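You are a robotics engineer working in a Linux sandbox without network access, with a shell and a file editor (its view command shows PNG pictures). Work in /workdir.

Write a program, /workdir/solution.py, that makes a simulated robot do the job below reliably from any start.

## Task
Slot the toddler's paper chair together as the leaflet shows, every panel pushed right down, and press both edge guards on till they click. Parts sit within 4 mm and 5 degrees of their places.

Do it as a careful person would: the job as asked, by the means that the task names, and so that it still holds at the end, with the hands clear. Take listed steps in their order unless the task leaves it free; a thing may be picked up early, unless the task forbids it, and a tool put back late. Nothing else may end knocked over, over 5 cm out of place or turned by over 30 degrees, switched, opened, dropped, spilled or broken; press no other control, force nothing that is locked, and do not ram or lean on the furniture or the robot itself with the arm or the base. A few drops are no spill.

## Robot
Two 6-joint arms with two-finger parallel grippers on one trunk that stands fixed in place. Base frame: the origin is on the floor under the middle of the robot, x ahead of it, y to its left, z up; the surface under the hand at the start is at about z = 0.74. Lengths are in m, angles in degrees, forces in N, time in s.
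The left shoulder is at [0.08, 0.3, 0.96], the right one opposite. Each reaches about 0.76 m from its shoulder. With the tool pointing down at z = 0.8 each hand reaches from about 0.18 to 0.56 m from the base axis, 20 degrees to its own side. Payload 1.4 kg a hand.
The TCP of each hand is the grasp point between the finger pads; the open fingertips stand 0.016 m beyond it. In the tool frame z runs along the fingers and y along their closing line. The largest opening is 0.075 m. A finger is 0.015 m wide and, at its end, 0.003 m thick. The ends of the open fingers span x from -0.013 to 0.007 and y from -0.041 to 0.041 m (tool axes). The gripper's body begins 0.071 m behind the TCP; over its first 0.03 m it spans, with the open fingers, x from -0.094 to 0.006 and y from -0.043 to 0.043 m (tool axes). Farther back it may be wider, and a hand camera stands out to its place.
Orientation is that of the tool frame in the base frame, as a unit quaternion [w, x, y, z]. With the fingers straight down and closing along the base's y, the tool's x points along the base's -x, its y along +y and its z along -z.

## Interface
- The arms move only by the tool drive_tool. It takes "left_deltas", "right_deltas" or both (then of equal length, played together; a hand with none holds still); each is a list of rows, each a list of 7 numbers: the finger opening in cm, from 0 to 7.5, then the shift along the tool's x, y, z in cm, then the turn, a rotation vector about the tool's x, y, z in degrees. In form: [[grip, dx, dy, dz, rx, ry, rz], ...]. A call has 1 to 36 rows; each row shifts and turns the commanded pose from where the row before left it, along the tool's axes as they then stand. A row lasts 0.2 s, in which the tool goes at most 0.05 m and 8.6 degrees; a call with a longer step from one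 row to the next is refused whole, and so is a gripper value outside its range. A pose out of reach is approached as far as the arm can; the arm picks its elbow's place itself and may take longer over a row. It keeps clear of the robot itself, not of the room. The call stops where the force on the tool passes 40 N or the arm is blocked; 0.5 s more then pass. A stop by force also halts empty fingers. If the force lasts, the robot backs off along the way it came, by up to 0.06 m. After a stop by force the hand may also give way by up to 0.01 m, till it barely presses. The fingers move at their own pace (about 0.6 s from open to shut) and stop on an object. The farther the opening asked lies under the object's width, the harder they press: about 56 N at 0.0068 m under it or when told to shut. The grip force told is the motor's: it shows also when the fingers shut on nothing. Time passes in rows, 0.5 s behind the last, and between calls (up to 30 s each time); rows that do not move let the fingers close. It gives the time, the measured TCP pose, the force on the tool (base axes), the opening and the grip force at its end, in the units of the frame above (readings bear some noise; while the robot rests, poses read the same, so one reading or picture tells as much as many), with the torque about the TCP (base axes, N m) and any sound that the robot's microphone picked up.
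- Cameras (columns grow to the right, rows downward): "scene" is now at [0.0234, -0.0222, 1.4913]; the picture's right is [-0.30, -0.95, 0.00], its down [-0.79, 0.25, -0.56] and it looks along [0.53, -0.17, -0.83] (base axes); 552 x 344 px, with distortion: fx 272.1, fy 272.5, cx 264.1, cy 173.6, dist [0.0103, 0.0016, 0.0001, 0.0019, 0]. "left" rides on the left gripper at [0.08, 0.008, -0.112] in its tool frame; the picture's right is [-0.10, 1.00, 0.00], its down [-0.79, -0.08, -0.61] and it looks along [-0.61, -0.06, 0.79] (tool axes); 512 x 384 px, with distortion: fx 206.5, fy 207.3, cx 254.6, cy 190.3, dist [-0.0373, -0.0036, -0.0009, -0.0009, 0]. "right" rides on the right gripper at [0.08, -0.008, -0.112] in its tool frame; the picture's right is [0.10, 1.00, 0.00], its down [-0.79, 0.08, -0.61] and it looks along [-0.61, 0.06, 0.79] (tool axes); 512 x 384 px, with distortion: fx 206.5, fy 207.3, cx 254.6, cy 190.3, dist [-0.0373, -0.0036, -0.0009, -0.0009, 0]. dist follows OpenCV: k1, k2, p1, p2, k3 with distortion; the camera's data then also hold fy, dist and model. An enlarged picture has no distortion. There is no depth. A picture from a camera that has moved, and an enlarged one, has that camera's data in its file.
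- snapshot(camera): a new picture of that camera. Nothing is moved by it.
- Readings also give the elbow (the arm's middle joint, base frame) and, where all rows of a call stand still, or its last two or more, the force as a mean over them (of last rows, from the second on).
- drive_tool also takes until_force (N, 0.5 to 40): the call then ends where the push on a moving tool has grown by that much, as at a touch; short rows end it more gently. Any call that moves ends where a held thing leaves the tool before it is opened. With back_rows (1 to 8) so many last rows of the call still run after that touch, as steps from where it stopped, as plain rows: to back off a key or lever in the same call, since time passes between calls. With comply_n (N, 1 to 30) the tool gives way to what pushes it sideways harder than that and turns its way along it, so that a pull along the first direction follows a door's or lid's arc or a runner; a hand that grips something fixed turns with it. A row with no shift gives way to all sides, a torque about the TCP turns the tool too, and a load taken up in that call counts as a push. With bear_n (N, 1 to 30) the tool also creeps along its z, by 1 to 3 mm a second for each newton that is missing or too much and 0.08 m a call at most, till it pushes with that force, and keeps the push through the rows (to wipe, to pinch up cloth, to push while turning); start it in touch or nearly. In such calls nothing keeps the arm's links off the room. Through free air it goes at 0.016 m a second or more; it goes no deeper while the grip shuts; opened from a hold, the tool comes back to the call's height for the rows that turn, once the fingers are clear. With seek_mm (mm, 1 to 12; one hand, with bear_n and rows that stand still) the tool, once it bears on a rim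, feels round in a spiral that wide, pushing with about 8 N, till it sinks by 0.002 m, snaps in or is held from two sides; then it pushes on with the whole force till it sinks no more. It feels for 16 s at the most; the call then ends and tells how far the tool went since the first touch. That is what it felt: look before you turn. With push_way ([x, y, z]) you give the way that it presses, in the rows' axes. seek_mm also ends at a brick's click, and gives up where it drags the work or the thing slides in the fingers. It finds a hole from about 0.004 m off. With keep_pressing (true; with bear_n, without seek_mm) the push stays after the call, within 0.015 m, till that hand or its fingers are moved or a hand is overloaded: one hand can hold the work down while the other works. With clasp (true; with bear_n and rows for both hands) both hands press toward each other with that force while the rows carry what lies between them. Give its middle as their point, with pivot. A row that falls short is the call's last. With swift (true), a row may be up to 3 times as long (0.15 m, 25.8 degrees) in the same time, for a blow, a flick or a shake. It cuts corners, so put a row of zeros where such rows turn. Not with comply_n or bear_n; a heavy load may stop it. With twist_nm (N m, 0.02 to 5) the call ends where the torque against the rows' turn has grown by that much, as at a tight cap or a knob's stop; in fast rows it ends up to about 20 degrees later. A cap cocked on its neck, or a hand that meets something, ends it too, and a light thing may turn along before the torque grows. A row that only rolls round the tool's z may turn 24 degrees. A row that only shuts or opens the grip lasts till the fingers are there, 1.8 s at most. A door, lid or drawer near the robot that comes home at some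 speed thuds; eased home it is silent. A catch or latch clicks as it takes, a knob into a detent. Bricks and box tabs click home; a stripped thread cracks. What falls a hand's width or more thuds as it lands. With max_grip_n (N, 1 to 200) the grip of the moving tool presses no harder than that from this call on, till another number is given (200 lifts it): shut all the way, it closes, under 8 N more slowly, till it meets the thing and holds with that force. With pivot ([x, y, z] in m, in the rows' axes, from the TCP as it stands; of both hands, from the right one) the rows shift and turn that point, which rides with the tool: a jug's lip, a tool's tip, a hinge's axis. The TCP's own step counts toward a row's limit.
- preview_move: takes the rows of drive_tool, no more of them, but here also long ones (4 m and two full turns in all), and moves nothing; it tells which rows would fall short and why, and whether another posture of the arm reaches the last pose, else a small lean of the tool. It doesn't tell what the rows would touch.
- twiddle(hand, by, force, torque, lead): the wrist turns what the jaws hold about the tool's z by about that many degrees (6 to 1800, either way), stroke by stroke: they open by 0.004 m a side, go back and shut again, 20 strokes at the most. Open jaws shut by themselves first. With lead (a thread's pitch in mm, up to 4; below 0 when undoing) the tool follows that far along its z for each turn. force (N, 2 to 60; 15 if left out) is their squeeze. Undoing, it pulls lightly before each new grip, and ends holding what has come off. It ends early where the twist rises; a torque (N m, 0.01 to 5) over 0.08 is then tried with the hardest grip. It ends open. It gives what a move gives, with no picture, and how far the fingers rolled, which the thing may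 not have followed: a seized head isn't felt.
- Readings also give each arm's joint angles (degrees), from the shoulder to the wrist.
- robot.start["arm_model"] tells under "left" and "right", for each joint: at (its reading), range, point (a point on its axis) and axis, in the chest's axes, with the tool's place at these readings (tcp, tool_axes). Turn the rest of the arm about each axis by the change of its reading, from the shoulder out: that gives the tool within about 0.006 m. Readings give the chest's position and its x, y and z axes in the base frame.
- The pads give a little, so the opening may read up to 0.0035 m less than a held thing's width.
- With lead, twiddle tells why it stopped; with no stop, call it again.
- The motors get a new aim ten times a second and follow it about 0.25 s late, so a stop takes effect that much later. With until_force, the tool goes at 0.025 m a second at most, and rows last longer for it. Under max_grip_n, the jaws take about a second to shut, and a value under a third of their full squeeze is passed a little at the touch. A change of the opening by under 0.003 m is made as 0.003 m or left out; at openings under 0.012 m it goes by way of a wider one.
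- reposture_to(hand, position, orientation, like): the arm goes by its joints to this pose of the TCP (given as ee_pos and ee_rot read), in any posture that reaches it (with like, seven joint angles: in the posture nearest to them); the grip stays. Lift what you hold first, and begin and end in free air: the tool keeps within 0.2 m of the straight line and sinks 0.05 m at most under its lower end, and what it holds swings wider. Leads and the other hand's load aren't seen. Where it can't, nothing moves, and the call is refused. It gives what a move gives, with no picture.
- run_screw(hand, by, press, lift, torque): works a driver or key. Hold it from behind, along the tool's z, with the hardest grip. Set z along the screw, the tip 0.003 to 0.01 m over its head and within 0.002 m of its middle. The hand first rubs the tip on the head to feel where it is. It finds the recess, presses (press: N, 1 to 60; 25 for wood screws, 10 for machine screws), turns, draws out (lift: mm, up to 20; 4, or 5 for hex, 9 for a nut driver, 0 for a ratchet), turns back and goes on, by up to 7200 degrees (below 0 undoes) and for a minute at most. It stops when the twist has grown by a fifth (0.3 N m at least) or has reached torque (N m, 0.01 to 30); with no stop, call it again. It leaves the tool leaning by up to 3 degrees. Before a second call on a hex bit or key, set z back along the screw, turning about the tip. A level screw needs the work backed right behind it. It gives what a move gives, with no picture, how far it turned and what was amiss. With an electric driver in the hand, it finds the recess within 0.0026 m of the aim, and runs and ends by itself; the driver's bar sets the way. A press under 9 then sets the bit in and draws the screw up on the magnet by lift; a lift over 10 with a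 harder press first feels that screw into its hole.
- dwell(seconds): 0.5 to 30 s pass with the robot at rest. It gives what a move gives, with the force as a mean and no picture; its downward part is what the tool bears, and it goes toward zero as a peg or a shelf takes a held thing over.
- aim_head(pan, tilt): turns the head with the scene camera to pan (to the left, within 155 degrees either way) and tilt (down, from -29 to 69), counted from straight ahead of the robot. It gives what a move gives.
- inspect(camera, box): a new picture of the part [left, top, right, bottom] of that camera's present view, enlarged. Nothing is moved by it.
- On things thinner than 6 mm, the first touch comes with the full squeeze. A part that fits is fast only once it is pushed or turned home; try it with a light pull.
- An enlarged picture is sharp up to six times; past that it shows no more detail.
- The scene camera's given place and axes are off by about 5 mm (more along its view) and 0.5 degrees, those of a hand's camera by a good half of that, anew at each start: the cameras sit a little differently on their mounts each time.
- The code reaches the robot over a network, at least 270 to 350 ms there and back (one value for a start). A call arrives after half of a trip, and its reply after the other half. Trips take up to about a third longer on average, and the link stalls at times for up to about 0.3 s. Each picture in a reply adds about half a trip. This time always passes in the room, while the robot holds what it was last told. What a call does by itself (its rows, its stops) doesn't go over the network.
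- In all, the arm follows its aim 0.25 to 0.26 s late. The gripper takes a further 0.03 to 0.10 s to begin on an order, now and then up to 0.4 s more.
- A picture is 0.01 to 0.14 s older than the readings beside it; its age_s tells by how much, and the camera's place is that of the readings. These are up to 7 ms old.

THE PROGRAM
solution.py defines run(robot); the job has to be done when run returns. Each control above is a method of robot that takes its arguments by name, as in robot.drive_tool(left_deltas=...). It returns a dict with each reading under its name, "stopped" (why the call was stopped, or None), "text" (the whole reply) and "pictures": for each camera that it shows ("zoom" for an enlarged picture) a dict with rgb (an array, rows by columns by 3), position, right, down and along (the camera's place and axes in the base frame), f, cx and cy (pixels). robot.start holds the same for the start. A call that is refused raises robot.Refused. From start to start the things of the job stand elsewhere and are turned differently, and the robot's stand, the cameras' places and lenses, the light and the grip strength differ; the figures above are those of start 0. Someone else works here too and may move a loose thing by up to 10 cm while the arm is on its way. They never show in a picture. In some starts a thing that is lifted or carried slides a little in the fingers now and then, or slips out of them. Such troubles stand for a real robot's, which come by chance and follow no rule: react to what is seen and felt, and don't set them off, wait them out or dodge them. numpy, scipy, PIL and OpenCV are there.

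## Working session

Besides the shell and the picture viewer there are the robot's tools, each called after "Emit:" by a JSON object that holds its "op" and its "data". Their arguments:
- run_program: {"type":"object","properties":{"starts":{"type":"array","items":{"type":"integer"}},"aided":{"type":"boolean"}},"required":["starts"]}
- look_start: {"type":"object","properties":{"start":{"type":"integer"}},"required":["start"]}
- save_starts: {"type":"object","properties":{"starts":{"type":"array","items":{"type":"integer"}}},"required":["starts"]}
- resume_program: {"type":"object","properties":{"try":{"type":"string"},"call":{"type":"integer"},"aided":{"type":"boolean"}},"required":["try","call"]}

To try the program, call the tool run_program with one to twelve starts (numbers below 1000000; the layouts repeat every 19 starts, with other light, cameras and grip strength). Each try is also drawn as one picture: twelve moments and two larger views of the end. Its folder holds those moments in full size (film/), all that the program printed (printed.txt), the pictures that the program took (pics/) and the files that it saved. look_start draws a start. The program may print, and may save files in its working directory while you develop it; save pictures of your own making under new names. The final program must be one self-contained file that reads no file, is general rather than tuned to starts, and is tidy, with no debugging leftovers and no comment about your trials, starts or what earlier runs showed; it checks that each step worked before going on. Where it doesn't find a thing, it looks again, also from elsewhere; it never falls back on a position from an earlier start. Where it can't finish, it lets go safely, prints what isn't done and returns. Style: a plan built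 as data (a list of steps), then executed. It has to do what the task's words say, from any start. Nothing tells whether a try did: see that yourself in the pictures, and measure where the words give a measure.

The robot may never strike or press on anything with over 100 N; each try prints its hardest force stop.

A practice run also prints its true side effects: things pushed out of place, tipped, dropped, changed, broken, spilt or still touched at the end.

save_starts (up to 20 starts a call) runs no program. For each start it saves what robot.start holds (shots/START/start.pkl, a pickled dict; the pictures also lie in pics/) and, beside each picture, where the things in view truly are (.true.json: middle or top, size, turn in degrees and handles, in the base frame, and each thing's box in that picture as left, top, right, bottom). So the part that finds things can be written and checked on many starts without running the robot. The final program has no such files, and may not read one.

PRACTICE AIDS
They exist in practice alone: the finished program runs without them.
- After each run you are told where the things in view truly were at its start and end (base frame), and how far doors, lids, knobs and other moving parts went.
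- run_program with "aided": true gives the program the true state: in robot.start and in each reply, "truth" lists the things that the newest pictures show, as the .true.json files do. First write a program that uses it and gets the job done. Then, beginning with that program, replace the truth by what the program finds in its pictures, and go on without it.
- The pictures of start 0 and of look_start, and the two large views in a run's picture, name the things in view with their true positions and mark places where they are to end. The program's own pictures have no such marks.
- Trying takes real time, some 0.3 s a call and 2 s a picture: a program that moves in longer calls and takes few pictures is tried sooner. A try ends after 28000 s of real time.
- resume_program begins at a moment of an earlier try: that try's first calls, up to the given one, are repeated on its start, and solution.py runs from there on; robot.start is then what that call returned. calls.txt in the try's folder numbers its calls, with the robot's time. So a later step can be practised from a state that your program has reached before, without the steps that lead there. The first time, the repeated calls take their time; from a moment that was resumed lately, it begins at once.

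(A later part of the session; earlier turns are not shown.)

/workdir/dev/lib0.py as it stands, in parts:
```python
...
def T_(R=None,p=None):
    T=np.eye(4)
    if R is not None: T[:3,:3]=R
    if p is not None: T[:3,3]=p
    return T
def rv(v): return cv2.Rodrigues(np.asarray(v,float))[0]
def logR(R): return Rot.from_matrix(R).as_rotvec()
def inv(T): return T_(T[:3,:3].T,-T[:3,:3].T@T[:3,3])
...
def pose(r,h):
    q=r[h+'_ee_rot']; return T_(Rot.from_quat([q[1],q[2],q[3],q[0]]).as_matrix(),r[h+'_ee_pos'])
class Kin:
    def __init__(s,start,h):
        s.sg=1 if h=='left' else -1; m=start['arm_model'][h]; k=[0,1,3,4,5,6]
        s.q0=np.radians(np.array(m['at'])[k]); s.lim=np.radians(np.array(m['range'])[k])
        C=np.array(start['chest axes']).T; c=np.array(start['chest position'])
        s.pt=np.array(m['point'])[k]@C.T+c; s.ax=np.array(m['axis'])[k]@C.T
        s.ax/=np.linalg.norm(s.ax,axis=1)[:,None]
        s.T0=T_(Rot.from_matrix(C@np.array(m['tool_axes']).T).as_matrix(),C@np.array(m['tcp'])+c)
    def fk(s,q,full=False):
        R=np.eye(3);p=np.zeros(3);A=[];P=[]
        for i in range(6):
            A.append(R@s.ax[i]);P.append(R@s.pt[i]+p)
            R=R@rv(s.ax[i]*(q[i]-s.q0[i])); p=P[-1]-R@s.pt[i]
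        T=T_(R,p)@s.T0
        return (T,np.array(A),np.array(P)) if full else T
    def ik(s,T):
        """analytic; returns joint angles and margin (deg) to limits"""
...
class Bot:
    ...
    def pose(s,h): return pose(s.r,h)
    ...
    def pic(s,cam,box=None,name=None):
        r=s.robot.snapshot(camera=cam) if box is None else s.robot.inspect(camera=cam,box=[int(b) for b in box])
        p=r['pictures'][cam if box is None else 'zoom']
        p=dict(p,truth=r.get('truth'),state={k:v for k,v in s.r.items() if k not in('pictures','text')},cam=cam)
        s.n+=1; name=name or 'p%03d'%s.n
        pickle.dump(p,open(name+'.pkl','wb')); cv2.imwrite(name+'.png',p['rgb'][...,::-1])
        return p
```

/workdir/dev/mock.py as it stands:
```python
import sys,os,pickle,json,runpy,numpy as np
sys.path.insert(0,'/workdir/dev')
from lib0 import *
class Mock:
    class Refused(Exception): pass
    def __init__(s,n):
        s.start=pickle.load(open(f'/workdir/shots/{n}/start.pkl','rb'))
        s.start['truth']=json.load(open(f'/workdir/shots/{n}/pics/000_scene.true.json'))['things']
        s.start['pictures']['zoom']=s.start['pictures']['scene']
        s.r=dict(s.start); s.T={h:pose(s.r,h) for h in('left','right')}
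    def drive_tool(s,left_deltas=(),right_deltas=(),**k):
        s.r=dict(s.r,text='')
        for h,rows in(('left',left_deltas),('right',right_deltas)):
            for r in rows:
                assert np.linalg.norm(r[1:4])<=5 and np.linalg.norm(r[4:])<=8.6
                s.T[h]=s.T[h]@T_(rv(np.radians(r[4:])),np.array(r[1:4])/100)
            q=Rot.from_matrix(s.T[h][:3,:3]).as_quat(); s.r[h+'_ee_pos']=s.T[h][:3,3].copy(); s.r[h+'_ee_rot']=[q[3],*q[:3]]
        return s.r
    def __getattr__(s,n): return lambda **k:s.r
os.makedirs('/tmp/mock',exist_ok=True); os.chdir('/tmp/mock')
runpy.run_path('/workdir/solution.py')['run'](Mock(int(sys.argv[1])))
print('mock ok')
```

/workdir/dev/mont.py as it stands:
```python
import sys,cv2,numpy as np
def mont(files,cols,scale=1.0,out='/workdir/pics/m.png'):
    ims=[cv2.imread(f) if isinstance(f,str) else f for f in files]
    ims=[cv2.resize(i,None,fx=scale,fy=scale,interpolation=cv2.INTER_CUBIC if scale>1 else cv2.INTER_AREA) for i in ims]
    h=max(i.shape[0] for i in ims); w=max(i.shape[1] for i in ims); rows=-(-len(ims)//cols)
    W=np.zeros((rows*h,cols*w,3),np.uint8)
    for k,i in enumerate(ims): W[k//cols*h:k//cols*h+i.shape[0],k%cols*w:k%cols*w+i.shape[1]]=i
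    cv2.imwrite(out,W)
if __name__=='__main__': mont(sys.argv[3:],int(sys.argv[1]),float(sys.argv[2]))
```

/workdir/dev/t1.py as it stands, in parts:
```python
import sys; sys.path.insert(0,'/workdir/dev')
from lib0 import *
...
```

View /workdir/pics/m.png

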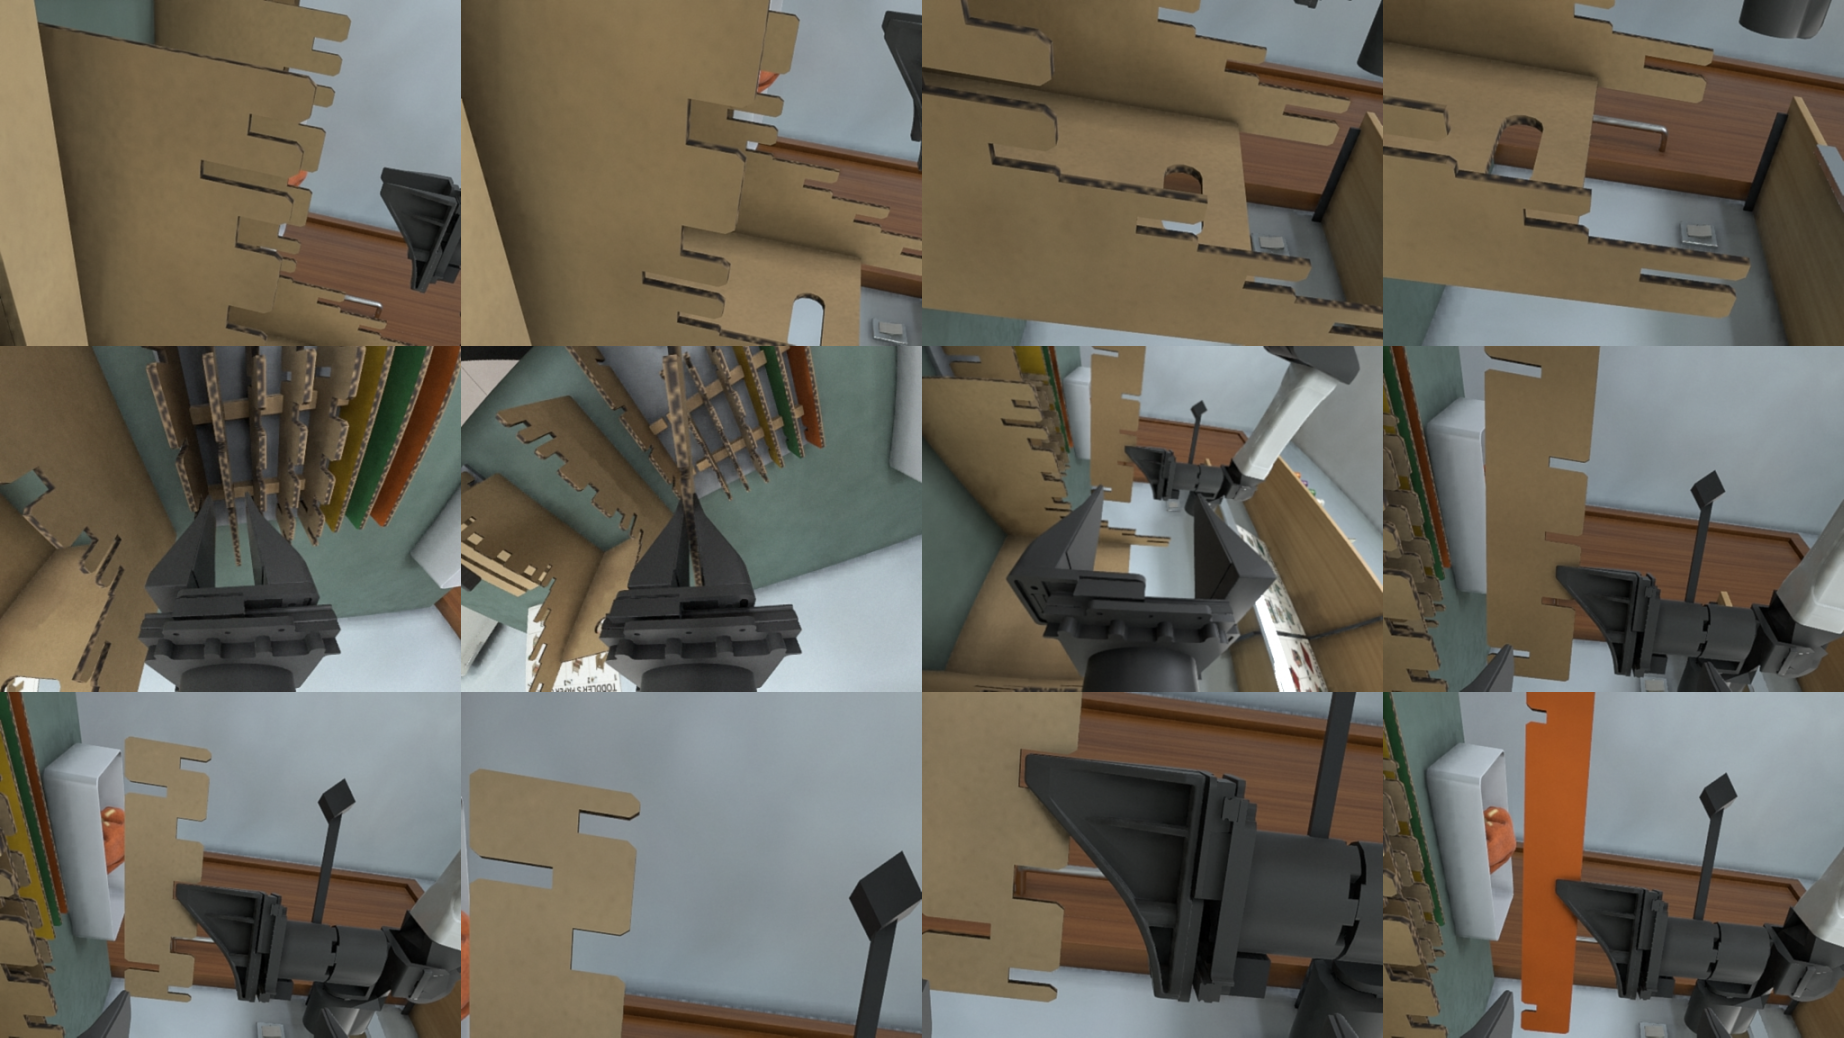

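```bash
cd /workdir; cat > dev/rect.py <<'EOF'
import sys; sys.path.insert(0,'/workdir/dev')
from lib0 import *
from mont import mont
def rect(p,O,U,V,ur,vr,s=3.0,grid=True):
    u=np.arange(ur[0],ur[1],1/s); v=np.arange(vr[1],vr[0],-1/s)
    X=O+(u[None,:,None]*U+v[:,None,None]*V)/1000-p['position']
    x=X@p['right'];y=X@p['down'];z=X@p['along']
    im=cv2.remap(p['rgb'][...,::-1].copy(),(p['f']*x/z+p['cx']).astype('f'),(p['f']*y/z+p['cy']).astype('f'),cv2.INTER_CUBIC)
    if grid:
        for a in range(-400,400,20):
            i=int((a-ur[0])*s); j=int((vr[1]-a)*s)
            if 0<=i<im.shape[1]: im[:,i]=im[:,i]*0.7+np.array([255,255,0])*0.3; cv2.putText(im,str(a),(i,10),0,0.35,(0,255,255))
            if 0<=j<im.shape[0]: im[j]=im[j]*0.7+np.array([255,255,0])*0.3; cv2.putText(im,str(a),(0,j),0,0.35,(0,255,255))
    return im
if __name__=='__main__':
    a=np.radians(4); U=np.array([np.cos(a),np.sin(a),0]); N=np.array([-U[1],U[0],0]); O=np.array([0.421,0.05,0.74])-0.123*N
    ims=[]
    for n,ur,vr in(('s1z',(-165,0),(0,180)),('s2z',(-60,105),(0,180)),('s3z',(20,185),(100,350)),('s4z',(20,185),(100,360))):
        p=pickle.load(open(f'/workdir/runs/007_start8/{n}.pkl','rb'))
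        ims.append(rect(p,O,U,np.array([0,0,1.]),ur,vr,2.8))
    mont(ims,4)
EOF
python3 dev/rect.py
```

```text
(no output)
```

View /workdir/pics/m.png

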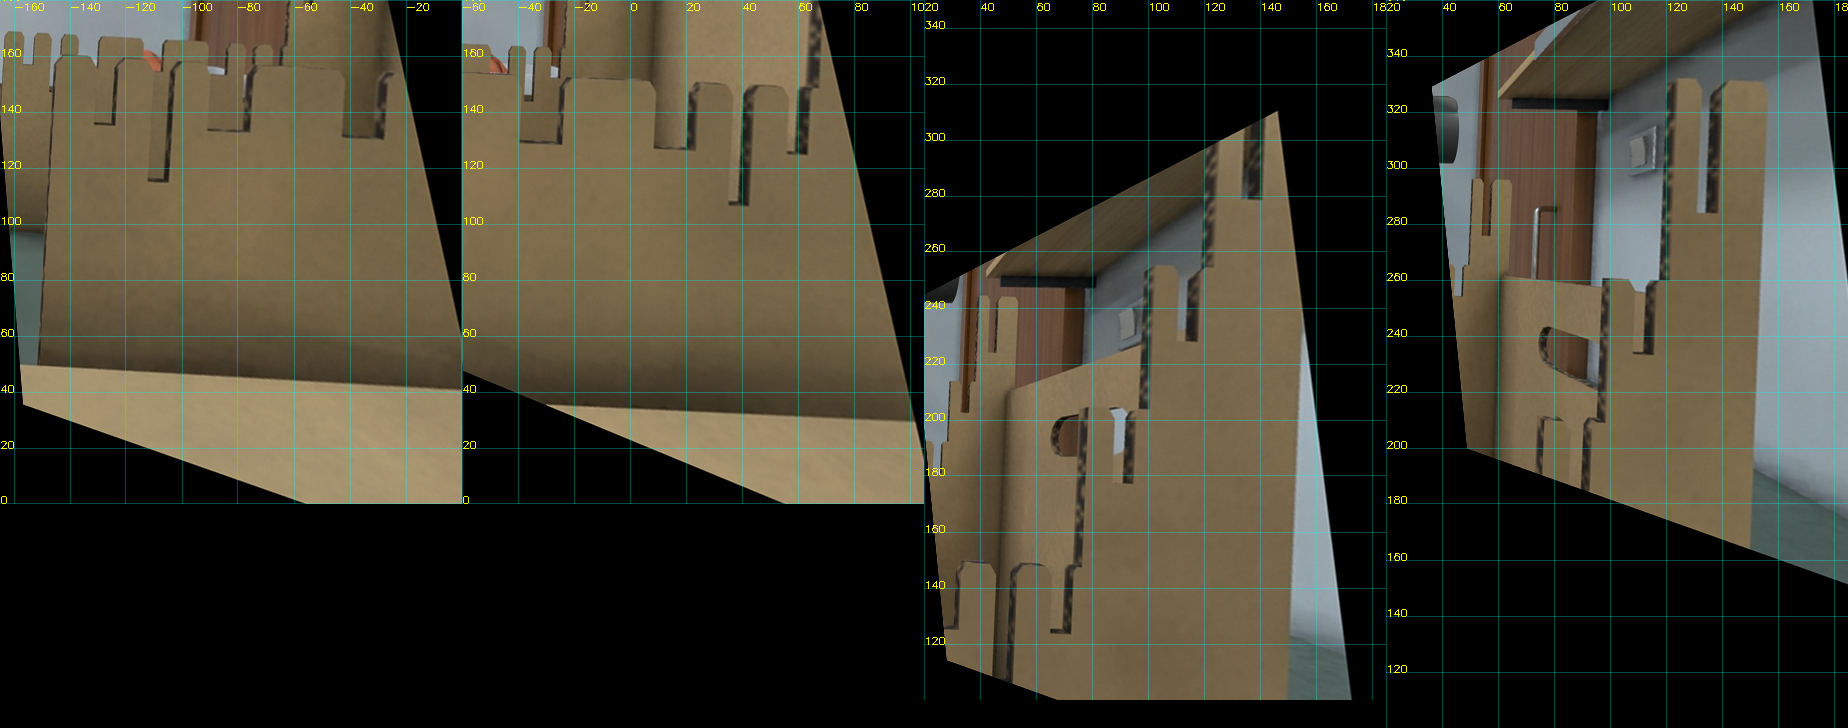

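```bash
cd /workdir && cat > dev/e4.py <<'EOF'
def box_of(p,pts,pad=8):
    X=np.array(pts)-p['position']; z=X@p['along']; u=p['f']*(X@p['right'])/z+p['cx']; v=p['f']*(X@p['down'])/z+p['cy']
    return [max(0,u.min()-pad),max(0,v.min()-pad),min(551,u.max()+pad),min(343,v.max()+pad)]
def run(robot):
    b=Bot(robot); t0=time.time()
    print('start',time.strftime('%H:%M:%S'),b.pose('left')[:3,3],b.pose('right')[:3,3])
    up=[[7.5,0,0,-4,0,0,0]]*3
    rows={}
    for h,sg in(('left',1),('right',-1)):
        T=b.cmd[h]@T_(None,[0,0,-0.12]); K=b.K[h]; q0=K.ik(T)[0]; q1=np.radians([-65,10,85,70,90,0]); A=T; R=list(up)
        for i in range(1,17):
            B=K.fk(q0+(q1-q0)*i/16); D=inv(A)@B; A=B; R.append([7.5]+[float(x) for x in(*(D[:3,3]*100),*np.degrees(logR(D[:3,:3])))])
        rows[h+'_deltas']=R; b.cmd[h]=A
    b.r=robot.drive_tool(**rows)
    robot.aim_head(pan=0,tilt=55)
    p=b.pic('scene',name='wide')
    f=[t for t in p['truth'] if 'frame' in t['name']][0]['centre']
    for n,dy,z1 in(('frame',0,1.09),('stand',0.32,0.84),('board',-0.32,0.8)):
        b.pic('scene',box_of(p,[[f[0]+a,f[1]+dy+c,z] for a in(-0.18,0.17) for c in(-0.17,0.17) for z in(0.74,z1)]),name=n)
    print('end',time.strftime('%H:%M:%S'),time.time()-t0)
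EOF
cat dev/lib0.py dev/e4.py > solution.py; python3 dev/mock.py 16 2>&1 | tail -2 | cut -c1-400
```

```text
end 06:48:15 0.04482293128967285
mock ok
```

Emit:
{"op": "run_program", "data": {"starts": [1,4,5,9,16], "aided": true}}

```text
start 1: the program ran to its end; ended at 8 s after 6 calls; force stops 0; side effects: none; picture: runs/008_start1/film.png
truly, at the start (base frame, m): toddler chair frame middle [0.572, -0.097, 0.912], turned -111.0 degrees; slotted cross bar middle [0.54, 0.154, 0.794], turned -3.0 degrees; slotted cross bar middle [0.538, 0.12, 0.794], turned -3.0 degrees; seat rib middle [0.586, 0.254, 0.784], turned -3.0 degrees; seat rib middle [0.584, 0.22, 0.784], turned -3.0 degrees; seat rib middle [0.582, 0.186, 0.784], turned -3.0 degrees; back slat middle [0.55, 0.324, 0.775], turned -3.0 degrees; back slat middle [0.548, 0.29, 0.775], turned -3.0 degrees; back slat middle [0.552, 0.358, 0.775], turned -3.0 degrees; seat channel middle [0.548, -0.308, 0.771], turned 2.0 degrees; seat channel middle [0.564, -0.415, 0.775], turned -1.0 degrees; seat channel middle [0.563, -0.487, 0.775], turned -1.0 degrees; seat channel middle [0.562, -0.559, 0.775], turned -1.0 degrees; edge guard middle [0.426, 0.259, 0.757], turned -93.0 degrees; edge guard middle [0.423, 0.211, 0.757], turned -93.0 degrees; panel stand middle [0.545, 0.239, 0.752], turned -93.0 degrees
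truly, at the end (base frame, m): toddler chair frame middle [0.572, -0.097, 0.912], turned -111.0 degrees; slotted cross bar middle [0.54, 0.154, 0.794], turned -3.0 degrees; slotted cross bar middle [0.538, 0.12, 0.794], turned -3.0 degrees; seat rib middle [0.586, 0.254, 0.784], turned -3.0 degrees; seat rib middle [0.584, 0.22, 0.784], turned -3.0 degrees; seat rib middle [0.582, 0.186, 0.784], turned -3.0 degrees; back slat middle [0.55, 0.324, 0.775], turned -3.0 degrees; back slat middle [0.548, 0.29, 0.775], turned -3.0 degrees; back slat middle [0.552, 0.358, 0.775], turned -3.0 degrees; seat channel middle [0.548, -0.308, 0.771], turned 2.0 degrees; seat channel middle [0.564, -0.415, 0.775], turned -1.0 degrees; seat channel middle [0.563, -0.487, 0.775], turned -1.0 degrees; seat channel middle [0.562, -0.559, 0.775], turned -1.0 degrees; edge guard middle [0.426, 0.259, 0.757], turned -93.0 degrees; edge guard middle [0.423, 0.211, 0.757], turned -93.0 degrees
start 06:49:26 [0.3976 0.299  0.8832] [ 0.398  -0.3017  0.8833]
end 06:49:43 16.972647428512573

start 4: the program ran to its end; ended at 8 s after 6 calls; force stops 0; side effects: none; picture: runs/008_start4/film.png
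truly, at the start (base frame, m): toddler chair frame middle [0.441, -0.021, 0.912], turned -97.0 degrees; slotted cross bar middle [0.418, 0.231, 0.794], turned 10.0 degrees; slotted cross bar middle [0.424, 0.197, 0.794], turned 10.0 degrees; seat rib middle [0.44, 0.338, 0.784], turned 10.0 degrees; seat rib middle [0.446, 0.304, 0.784], turned 10.0 degrees; seat rib middle [0.452, 0.271, 0.784], turned 10.0 degrees; back slat middle [0.389, 0.398, 0.775], turned 10.0 degrees; back slat middle [0.395, 0.365, 0.775], turned 10.0 degrees; back slat middle [0.383, 0.431, 0.775], turned 10.0 degrees; seat channel middle [0.416, -0.232, 0.775], turned -9.0 degrees; seat channel middle [0.405, -0.303, 0.775], turned -9.0 degrees; seat channel middle [0.343, -0.363, 0.775], turned -8.0 degrees; seat channel middle [0.396, -0.486, 0.771], turned 172.0 degrees; edge guard middle [0.283, 0.306, 0.757], turned -80.0 degrees; edge guard middle [0.28, 0.255, 0.755], turned 122.0 degrees; panel stand middle [0.403, 0.314, 0.752], turned -80.0 degrees
truly, at the end (base frame, m): toddler chair frame middle [0.441, -0.021, 0.912], turned -97.0 degrees; slotted cross bar middle [0.418, 0.231, 0.794], turned 10.0 degrees; slotted cross bar middle [0.424, 0.197, 0.794], turned 10.0 degrees; seat rib middle [0.44, 0.338, 0.784], turned 10.0 degrees; seat rib middle [0.446, 0.304, 0.784], turned 10.0 degrees; seat rib middle [0.452, 0.271, 0.784], turned 10.0 degrees; back slat middle [0.389, 0.398, 0.775], turned 10.0 degrees; back slat middle [0.395, 0.365, 0.775], turned 10.0 degrees; back slat middle [0.383, 0.431, 0.775], turned 10.0 degrees; seat channel middle [0.416, -0.232, 0.775], turned -9.0 degrees; seat channel middle [0.405, -0.303, 0.775], turned -9.0 degrees; seat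 channel middle [0.343, -0.363, 0.775], turned -8.0 degrees; seat channel middle [0.396, -0.486, 0.771], turned 172.0 degrees; edge guard middle [0.283, 0.306, 0.757], turned -80.0 degrees; edge guard middle [0.28, 0.255, 0.755], turned 122.0 degrees; seat board middle [0.399, -0.339, 0.744], turned -99.0 degrees
start 06:49:26 [0.3982 0.3    0.8833] [ 0.4001 -0.3018  0.8826]
end 06:49:43 16.85151481628418

start 5: the program ran to its end; ended at 8 s after 6 calls; force stops 0; side effects: none; picture: runs/008_start5/film.png
truly, at the start (base frame, m): toddler chair frame middle [0.481, 0.047, 0.912], turned -91.0 degrees; slotted cross bar middle [0.474, 0.299, 0.794], turned -14.0 degrees; slotted cross bar middle [0.466, 0.266, 0.794], turned -14.0 degrees; seat rib middle [0.537, 0.388, 0.784], turned -14.0 degrees; seat rib middle [0.529, 0.355, 0.784], turned -14.0 degrees; seat rib middle [0.521, 0.322, 0.784], turned -14.0 degrees; back slat middle [0.514, 0.464, 0.775], turned -14.0 degrees; back slat middle [0.506, 0.431, 0.775], turned -14.0 degrees; back slat middle [0.522, 0.497, 0.775], turned -14.0 degrees; seat channel middle [0.479, -0.132, 0.771], turned 5.0 degrees; seat channel middle [0.49, -0.249, 0.775], turned 0.0 degrees; seat channel middle [0.49, -0.321, 0.775], turned 0.0 degrees; seat channel middle [0.475, -0.438, 0.774], turned -22.0 degrees; edge guard middle [0.361, 0.424, 0.755], turned -159.0 degrees; edge guard middle [0.369, 0.375, 0.757], turned -104.0 degrees; seat board middle [0.49, -0.285, 0.744], turned -90.0 degrees
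truly, at the end (base frame, m): toddler chair frame middle [0.481, 0.047, 0.912], turned -91.0 degrees; slotted cross bar middle [0.474, 0.299, 0.794], turned -14.0 degrees; slotted cross bar middle [0.466, 0.266, 0.794], turned -14.0 degrees; seat rib middle [0.537, 0.388, 0.784], turned -14.0 degrees; seat rib middle [0.529, 0.355, 0.784], turned -14.0 degrees; seat rib middle [0.521, 0.322, 0.784], turned -14.0 degrees; back slat middle [0.514, 0.464, 0.775], turned -14.0 degrees; back slat middle [0.506, 0.431, 0.775], turned -14.0 degrees; back slat middle [0.522, 0.497, 0.775], turned -14.0 degrees; seat channel middle [0.479, -0.132, 0.771], turned 5.0 degrees; seat channel middle [0.49, -0.249, 0.775], turned 0.0 degrees; seat channel middle [0.49, -0.321, 0.775], turned 0.0 degrees; seat channel middle [0.475, -0.438, 0.774], turned -22.0 degrees; edge guard middle [0.361, 0.424, 0.755], turned -159.0 degrees; edge guard middle [0.369, 0.375, 0.757], turned -104.0 degrees
start 06:49:26 [0.3    0.5628 0.8857] [ 0.3967 -0.2995  0.8838]
end 06:49:46 19.63145613670349

start 9: the program ran to its end; ended at 8 s after 6 calls; force stops 0; side effects: none; picture: runs/008_start9/film.png
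truly, at the start (base frame, m): toddler chair frame middle [0.566, -0.082, 0.912], turned -89.0 degrees; slotted cross bar middle [0.528, 0.141, 0.794], turned 2.0 degrees; slotted cross bar middle [0.528, 0.107, 0.794], turned 2.0 degrees; seat rib middle [0.565, 0.244, 0.784], turned 2.0 degrees; seat rib middle [0.566, 0.21, 0.784], turned 2.0 degrees; seat rib middle [0.567, 0.176, 0.784], turned 2.0 degrees; back slat middle [0.523, 0.311, 0.775], turned 2.0 degrees; back slat middle [0.524, 0.277, 0.775], turned 2.0 degrees; back slat middle [0.522, 0.345, 0.775], turned 2.0 degrees; seat channel middle [0.569, -0.341, 0.775], turned -9.0 degrees; seat channel middle [0.558, -0.412, 0.775], turned -9.0 degrees; seat channel middle [0.547, -0.483, 0.775], turned -9.0 degrees; seat channel middle [0.536, -0.554, 0.775], turned -9.0 degrees; edge guard middle [0.405, 0.235, 0.757], turned -88.0 degrees; edge guard middle [0.394, 0.184, 0.755], turned -128.0 degrees; panel stand middle [0.525, 0.226, 0.752], turned -88.0 degrees
truly, at the end (base frame, m): toddler chair frame middle [0.566, -0.082, 0.912], turned -89.0 degrees; slotted cross bar middle [0.528, 0.141, 0.794], turned 2.0 degrees; slotted cross bar middle [0.528, 0.107, 0.794], turned 2.0 degrees; seat rib middle [0.565, 0.244, 0.784], turned 2.0 degrees; seat rib middle [0.566, 0.21, 0.784], turned 2.0 degrees; seat rib middle [0.567, 0.176, 0.784], turned 2.0 degrees; back slat middle [0.523, 0.311, 0.775], turned 2.0 degrees; back slat middle [0.524, 0.277, 0.775], turned 2.0 degrees; back slat middle [0.522, 0.345, 0.775], turned 2.0 degrees; seat channel middle [0.569, -0.341, 0.775], turned -9.0 degrees; seat channel middle [0.558, -0.412, 0.775], turned -9.0 degrees; seat channel middle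 [0.547, -0.483, 0.775], turned -9.0 degrees; seat channel middle [0.536, -0.554, 0.775], turned -9.0 degrees; edge guard middle [0.405, 0.235, 0.757], turned -88.0 degrees; edge guard middle [0.394, 0.184, 0.755], turned -128.0 degrees
start 06:49:52 [0.3998 0.2985 0.8836] [ 0.3984 -0.3005  0.8832]
end 06:50:09 16.663621425628662

start 16: the program ran to its end; ended at 8 s after 6 calls; force stops 0; side effects: none; picture: runs/008_start16/film.png
truly, at the start (base frame, m): toddler chair frame middle [0.493, 0.143, 0.912], turned -89.0 degrees; slotted cross bar middle [0.514, 0.347, 0.794], turned -1.0 degrees; slotted cross bar middle [0.513, 0.313, 0.794], turned -1.0 degrees; seat rib middle [0.556, 0.448, 0.784], turned -1.0 degrees; seat rib middle [0.555, 0.414, 0.784], turned -1.0 degrees; seat rib middle [0.554, 0.38, 0.784], turned -1.0 degrees; back slat middle [0.517, 0.517, 0.775], turned -1.0 degrees; back slat middle [0.517, 0.483, 0.775], turned -1.0 degrees; back slat middle [0.518, 0.551, 0.775], turned -1.0 degrees; seat channel middle [0.474, -0.103, 0.771], turned -173.0 degrees; seat channel middle [0.499, -0.223, 0.775], turned 1.0 degrees; seat channel middle [0.501, -0.295, 0.775], turned 1.0 degrees; seat channel middle [0.502, -0.367, 0.775], turned 1.0 degrees; edge guard middle [0.416, 0.433, 0.755], turned 71.0 degrees; edge guard middle [0.368, 0.394, 0.755], turned -176.0 degrees; seat board middle [0.5, -0.259, 0.744], turned -89.0 degrees
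truly, at the end (base frame, m): toddler chair frame middle [0.493, 0.143, 0.912], turned -89.0 degrees; slotted cross bar middle [0.514, 0.347, 0.794], turned -1.0 degrees; slotted cross bar middle [0.513, 0.313, 0.794], turned -1.0 degrees; seat rib middle [0.556, 0.448, 0.784], turned -1.0 degrees; seat rib middle [0.555, 0.414, 0.784], turned -1.0 degrees; seat rib middle [0.554, 0.38, 0.784], turned -1.0 degrees; back slat middle [0.517, 0.517, 0.775], turned -1.0 degrees; back slat middle [0.517, 0.483, 0.775], turned -1.0 degrees; back slat middle [0.518, 0.551, 0.775], turned -1.0 degrees; seat channel middle [0.474, -0.103, 0.771], turned -173.0 degrees; seat channel middle [0.499, -0.223, 0.775], turned 1.0 degrees; seat channel middle [0.501, -0.295, 0.775], turned 1.0 degrees; seat channel middle [0.502, -0.367, 0.775], turned 1.0 degrees; edge guard middle [0.416, 0.433, 0.755], turned 71.0 degrees; edge guard middle [0.368, 0.394, 0.755], turned -176.0 degrees; panel stand middle [0.516, 0.432, 0.752], turned -91.0 degrees
start 06:49:25 [0.2667 0.5874 0.8854] [ 0.3971 -0.3006  0.883 ]
end 06:49:42 16.70252752304077
```

```bash
cd /workdir
cat > dev/geo.py <<'EOF'
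import sys; sys.path.insert(0,'/workdir/dev')
from lib0 import *
from mont import mont
from scipy.optimize import least_squares
from scipy.ndimage import gaussian_filter1d
def comb(a0,a1,z,slots,sg):
    pts=[(a0,z)]
    for c,w,d in slots: pts+=[(c-w/2,z),(c-w/2,z-sg*d),(c+w/2,z-sg*d),(c+w/2,z)]
    return pts+[(a1,z)]
P0=dict(w=8,seat=160,xb=-106,nd=23,bd=43,nw=8,ww=16,no=20,r1=76,s1=92,r2=98,s2=114,r3=120,s3=136,z1=215,z2=267,d1=26,d3=47,front=-148.5,back=148.5,H=344,
  bar_b=45,bar_t=35,bar_w=8,bar_tw=8,pitch=60,rib_b=35,rib_w=8,rib_nd=23,rib_nw=8,rib_ww=16,rib_no=20,cp=48,sl_d=10,sl_w=8,sw=8)
def outline(kind,p):
    if kind=='side':
        x=p['xb'];c=p['cp']
        o=comb(p['front'],p['r1'],p['seat'],[(x-p['no'],p['nw'],p['nd']),(x,p['w'],p['bd']),(x+c/2,p['ww'],p['nd']),(x+1.5*c,p['ww'],p['nd']),(x+2.5*c,p['ww'],p['nd']),(x+3*c,p['w'],p['bd']),(x+3*c+p['no'],p['nw'],p['nd'])],1)
        o+=comb(p['r1'],p['r2'],p['z1'],[(p['s1'],p['sw'],p['d1'])],1)+comb(p['r2'],p['r3'],p['z2'],[(p['s2'],p['sw'],p['d1'])],1)+comb(p['r3'],p['back'],p['H'],[(p['s3'],p['sw'],p['d3'])],1)
        return np.array(o+[(p['back'],0),(p['front'],0)],float)
    if kind=='bar': return np.array(comb(-146,146,45,[(k*p['pitch'],p['bar_tw'],p['bar_t']) for k in(-1,0,1)],1)+comb(-146,146,-45,[(k*120,p['bar_w'],p['bar_b']) for k in(-1,1)],-1)[::-1],float)
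    if kind=='slat': return np.array(comb(-146,146,26,[],1)+comb(-146,146,-26,[(k*120,p['sl_w'],p['sl_d']) for k in(-1,1)],-1)[::-1],float)
    if kind=='rib':
        c=p['cp'];e=1.5*c+p['rib_no'];d=p['rib_nd']
        return np.array(comb(-108,108,35,[(-e,p['rib_nw'],d),(-c,p['rib_ww'],d),(0,p['rib_ww'],d),(c,p['rib_ww'],d),(e,p['rib_nw'],d)],1)+comb(-108,108,-35,[(k*1.5*c,p['rib_w'],p['rib_b']) for k in(-1,1)],-1)[::-1],float)
def proj(pic,X):
    X=X-pic['position']; z=X@pic['along']; return np.stack([pic['f']*(X@pic['right'])/z+pic['cx'],pic['f']*(X@pic['down'])/z+pic['cy']],-1)
def load(n): return pickle.load(open('/workdir/runs/'+n+'.pkl','rb'))
EOF
cat > dev/t1.py <<'EOF'
from geo import *
ims=[]
for n in('bar_rz','bar_rz1','bar_rz2','rib_rz','rib_rz2','lat_rz','lat_rz1','lat_rz2'):
    p=load('007_start8/'+n); im=p['rgb'][...,::-1].copy()
    for a in range(0,512,50): cv2.putText(im,str(a),(a,10),0,0.35,(0,255,255)); im[12:18,a]=(0,255,255); cv2.putText(im,str(a),(0,a),0,0.35,(0,255,255))
    T=pose(p['state'],'left'); kind={'bar':'bar','rib':'rib','lat':'slat'}[n[:3]]
    o=outline(kind,P0)/1000; off=0.03 if kind=='bar' else 0
    X=np.c_[-o[:,0]+off,np.full(len(o),-0.003),-(o[:,1]-o[:,1].max())-0.008]@T[:3,:3].T+T[:3,3]
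    cv2.polylines(im,[proj(p,X).astype(np.int32)],True,(0,0,255),1); ims.append(im)
mont(ims,4,0.9)
EOF
cd dev; python3 t1.py
```

```text
(no output)
```

View /workdir/pics/m.png

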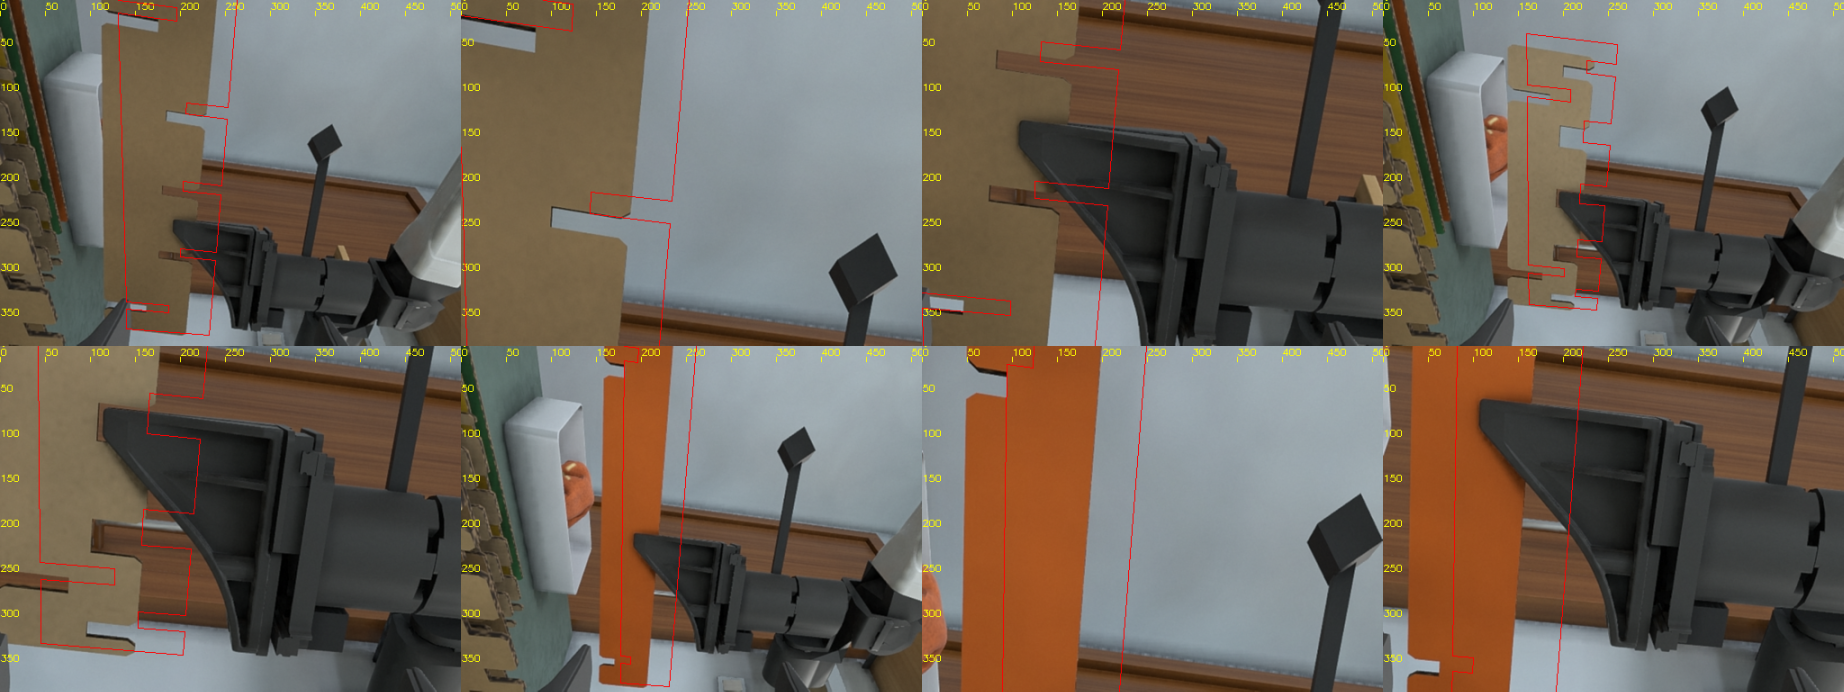

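```bash
cd /workdir/dev && cat > calib.py <<'EOF'
from geo import *
def samples(o,step=4,trim=4.0):
    S=[]
    area=np.sum(o[:,0]*np.roll(o[:,1],-1)-o[:,1]*np.roll(o[:,0],-1))
    for i in range(len(o)):
        a,b=o[i],o[(i+1)%len(o)]; L=np.linalg.norm(b-a)
        if L<5: continue
        tr=min(trim,L/2-0.5); n=max(1,int((L-2*tr)/step))
        for s in (tr+(np.arange(n)+.5)/n*(L-2*tr))/L: S.append((i,s))
    return np.array(S),np.sign(area)
def pts(o,S):
    i=S[:,0].astype(int); a=o[i]; b=o[(i+1)%len(o)]; t=(b-a)/np.linalg.norm(b-a,axis=1)[:,None]
    return a+(b-a)*S[:,1:2],t
def fit(kind,views,free,p0,wins=(10,6,4,3,3),nposes=None):
    """views: (pic, T plate->world [a,b in plane], pose idx)"""
    p=dict(p0); npz=max(v[2] for v in views)+1; d=np.zeros((npz,6))
    S,sg=samples(outline(kind,p))
    def world(v,dd,ab):
        T=v[1]@T_(rv(dd[3:]),dd[:3]); return np.c_[ab/1000,np.zeros(len(ab))]@T[:3,:3].T+T[:3,3]
    for k,v in enumerate(views):
        im=cv2.GaussianBlur(np.log(v[0]['rgb'].astype('f')+10),(0,0),1.2); g=np.sqrt((cv2.Sobel(im,5,1,0)**2+cv2.Sobel(im,5,0,1)**2).sum(2)); 
        views[k]=v+(im,)
    for it,w in enumerate(wins):
        obs=[]
        for v in views:
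            ab,t=pts(outline(kind,p),S); n=np.c_[t[:,1],-t[:,0]]*sg
            x=proj(v[0],world(v,d[v[2]],ab)); tx=proj(v[0],world(v,d[v[2]],ab+t))-x; nx=proj(v[0],world(v,d[v[2]],ab+n))-x
            tx/=np.linalg.norm(tx,axis=1)[:,None]; N=np.c_[tx[:,1],-tx[:,0]]; N*=np.sign((N*nx).sum(1))[:,None]
            r=np.arange(-w-2,w+2.01,.25); G=x[:,None,None]+N[:,None,None]*r[None,:,None,None]+tx[:,None,None]*np.arange(-2,3)[None,None,:,None]
            G=G.astype('f').reshape(len(x),-1,2); pr=cv2.remap(v[3],G[...,0],G[...,1],cv2.INTER_CUBIC).reshape(len(x),len(r),5,3).mean(2)
            g=np.linalg.norm(np.gradient(pr,axis=1),axis=2)[:,8:-8]*4; r=r[8:-8]
            pk=(g[:,1:-1]>g[:,:-2])&(g[:,1:-1]>=g[:,2:])&(g[:,1:-1]>np.maximum(0.03,0.35*g.max(1,keepdims=True)))
            j=pk.argmax(1)+1; ok=pk.any(1)&(x>4).all(1)&(x<[508,380]).all(1)
            ins=pr[np.arange(len(x)),j]; ok&=(ins[:,0]-ins[:,2]>0.3)&(ins[:,0]>4.2)
            obs.append((ok,x+N*r[j][:,None],N))
        fr=free if it>0 else []
        def res(z):
            q=dict(p); q.update(zip(fr,z[npz*6:])); ab,_=pts(outline(kind,q),S); o=[]
            for v,(ok,m,N) in zip(views,obs): o.append(((proj(v[0],world(v,z[v[2]*6:v[2]*6+6],ab))-m)*N).sum(1)[ok])
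            return np.concatenate(o+[(z[:npz*6].reshape(-1,6)/[.02,.02,.02,.1,.1,.1]).ravel(),(z[npz*6:]-[p0[k] for k in fr])/20])
        z=least_squares(res,np.r_[d.ravel(),[p[k] for k in fr]],loss='cauchy',f_scale=max(.4,w/5),x_scale=np.r_[np.full(npz*6,1e-3),np.ones(len(fr))]).x
        d=z[:npz*6].reshape(-1,6); p.update(zip(fr,z[npz*6:]))
    print(kind,'med res',np.median(np.abs(res(z))).round(2),{k:round(float(p[k]),1) for k in free})
    ims=[]
    for v in views:
        im=cv2.resize(v[0]['rgb'][...,::-1],None,fx=2,fy=2); x=proj(v[0],world(v,d[v[2]],outline(kind,p)))*2+.5
        cv2.polylines(im,[(x*16).astype(np.int32)],True,(0,0,255),1,cv2.LINE_AA,4); ims.append(im)
    return p,ims,[v[1]@T_(rv(d[v[2]][3:]),d[v[2]][:3]) for v in views]
def shift(pic,T,du,dv):
    z=(T[:3,3]-pic['position'])@pic['along']; T=T.copy(); T[:3,3]+=(du*pic['right']+dv*pic['down'])*z/pic['f']; return T
if __name__=='__main__':
    allims=[]
    for kind,pre,free,h,init in(('bar','bar',['bar_b','bar_t','bar_w','bar_tw','pitch'],45,{}),('rib','rib',['rib_b','rib_w','rib_nd','rib_nw','rib_ww','rib_no','cp'],35,{}),('slat','lat',['sl_d','sl_w'],26,{'sl_d':14})):
        V=[]
        for s in('_rz','_rz1','_rz2'):
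            p=load('007_start8/'+pre+s); T=pose(p['state'],'left')@T_(np.array([[-1,0,0],[0,0,-1],[0,-1,0]]).T,[0.03*(kind=='bar'),-0.003,h/1000-0.008])
            if s=='_rz': T0=shift(p,T,-22,7)
            V.append((p,T0,0))
        _,_,Ts=fit(kind,V[:1],[],dict(P0,**init),wins=(12,8,6,4))
        V=[(v[0],Ts[0],0) for v in V]
        p,ims,Ts=fit(kind,V,free,dict(P0,**init),wins=(8,8,6,4,3)); allims+=ims[:2]
        pickle.dump(Ts,open(f'/tmp/{kind}.pkl','wb'))
    mont([i[:,:600] for i in allims],6,0.5)
EOF
python3 calib.py
```

```text
bar med res 0.41 {}
bar med res 0.33 {'bar_b': 45.6, 'bar_t': 35.3, 'bar_w': 7.9, 'bar_tw': 8.1, 'pitch': 59.8}
rib med res 0.58 {}
rib med res 0.35 {'rib_b': 35.9, 'rib_w': 8.3, 'rib_nd': 25.6, 'rib_nw': 8.3, 'rib_ww': 16.5, 'rib_no': 20.4, 'cp': 50.5}
slat med res 0.26 {}
slat med res 0.72 {'sl_d': 16.7, 'sl_w': 8.3}
```

View /workdir/pics/m.png

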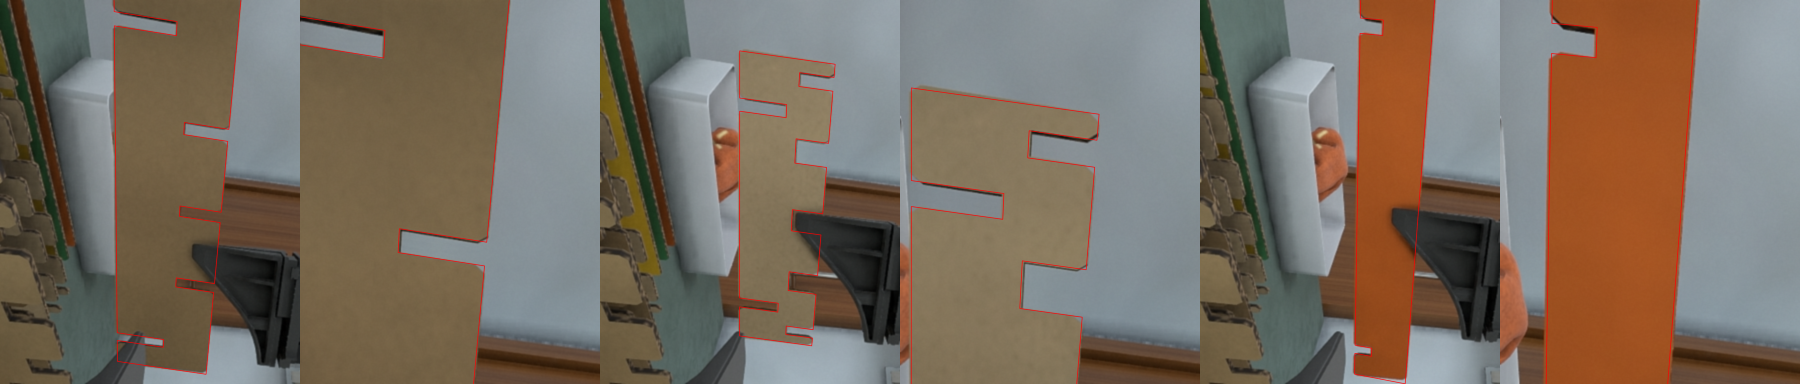

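```bash
cd /workdir/dev && sed -i 's/0.35\*g.max/0.55*g.max/' calib.py && cat > t1.py <<'EOF'
from calib import *
p0=dict(P0,cp=50,no=21,nd=25,bd=45,seat=160,xb=-110,r1=78,s1=93,r2=100,s2=115,r3=122,s3=137,z1=218,z2=272,d1=27,d3=50)
a=np.radians(4); U=np.array([np.cos(a),np.sin(a),0]); N=np.array([-U[1],U[0],0]); O=np.array([0.421,0.05,0.74])-0.123*N
T0=T_(np.array([U,[0,0,1],-N]).T,O)
# rough corners read off the rectified views: (model uv) <- (rectified uv)
C={'s1z':[((-135,135),(-131,136)),((-114,115),(-112,115.5)),((-93,135),(-90.5,134)),((-43,135),(-43,131.5)),((-106,115),(-105,115)),((-148.5,60),(-151,62))],
's2z':[((-43,135),(-39,129)),((7,135),(8.5,127)),((36,115),(35,107)),((57,135),(56,125.5)),((-27,160),(-24,152.5)),((23,160),(23,151))],
's3z':[((57,135),(65,124)),((89,191),(87,177)),((111,245),(110,228)),((133,294),(133,279)),((78,218),(78,204)),((100,272),(101,255))],
's4z':[((111,245),(108,234)),((133,294),(131,284.5)),((148.5,344),(156,331)),((122,344),(123,332)),((100,272),(99,260)),((148.5,220),(152,210))]}
V=[]
for k,(n,c) in enumerate(C.items()):
    p=load('007_start8/'+n); m=np.array([x[0] for x in c])/1000.; r=np.array([x[1] for x in c])/1000.
    x=proj(p,np.c_[r,0*r[:,0]]@T0[:3,:3].T+T0[:3,3])
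    f=lambda d:np.r_[(proj(p,np.c_[m,0*m[:,0]]@(T0@T_(rv(d[3:]),d[:3]))[:3,:3].T+(T0@T_(rv(d[3:]),d[:3]))[:3,3])-x).ravel(),d/[.005,.005,.005,.02,.02,.02]]
    d=least_squares(f,np.zeros(6)).x; V.append((p,T0@T_(rv(d[3:]),d[:3]),k))
p,ims,Ts=fit('side',V,['xb','r1','s1','r2','s2','r3','s3','z1','z2','d1','d3','seat','sw','nd','bd','w','nw','ww'],p0,wins=(6,6,6,5,4,3,3))
mont(ims,2,0.8)
EOF
python3 t1.py
```

```text
side med res 0.22 {'xb': -108.6, 'r1': 69.6, 's1': 83.5, 'r2': 92.4, 's2': 105.6, 'r3': 114.4, 's3': 127.6, 'z1': 216.4, 'z2': 269.4, 'd1': 27.9, 'd3': 49.2, 'seat': 157.5, 'sw': 8.0, 'nd': 25.1, 'bd': 45.2, 'w': 7.8, 'nw': 7.9, 'ww': 15.8}
```

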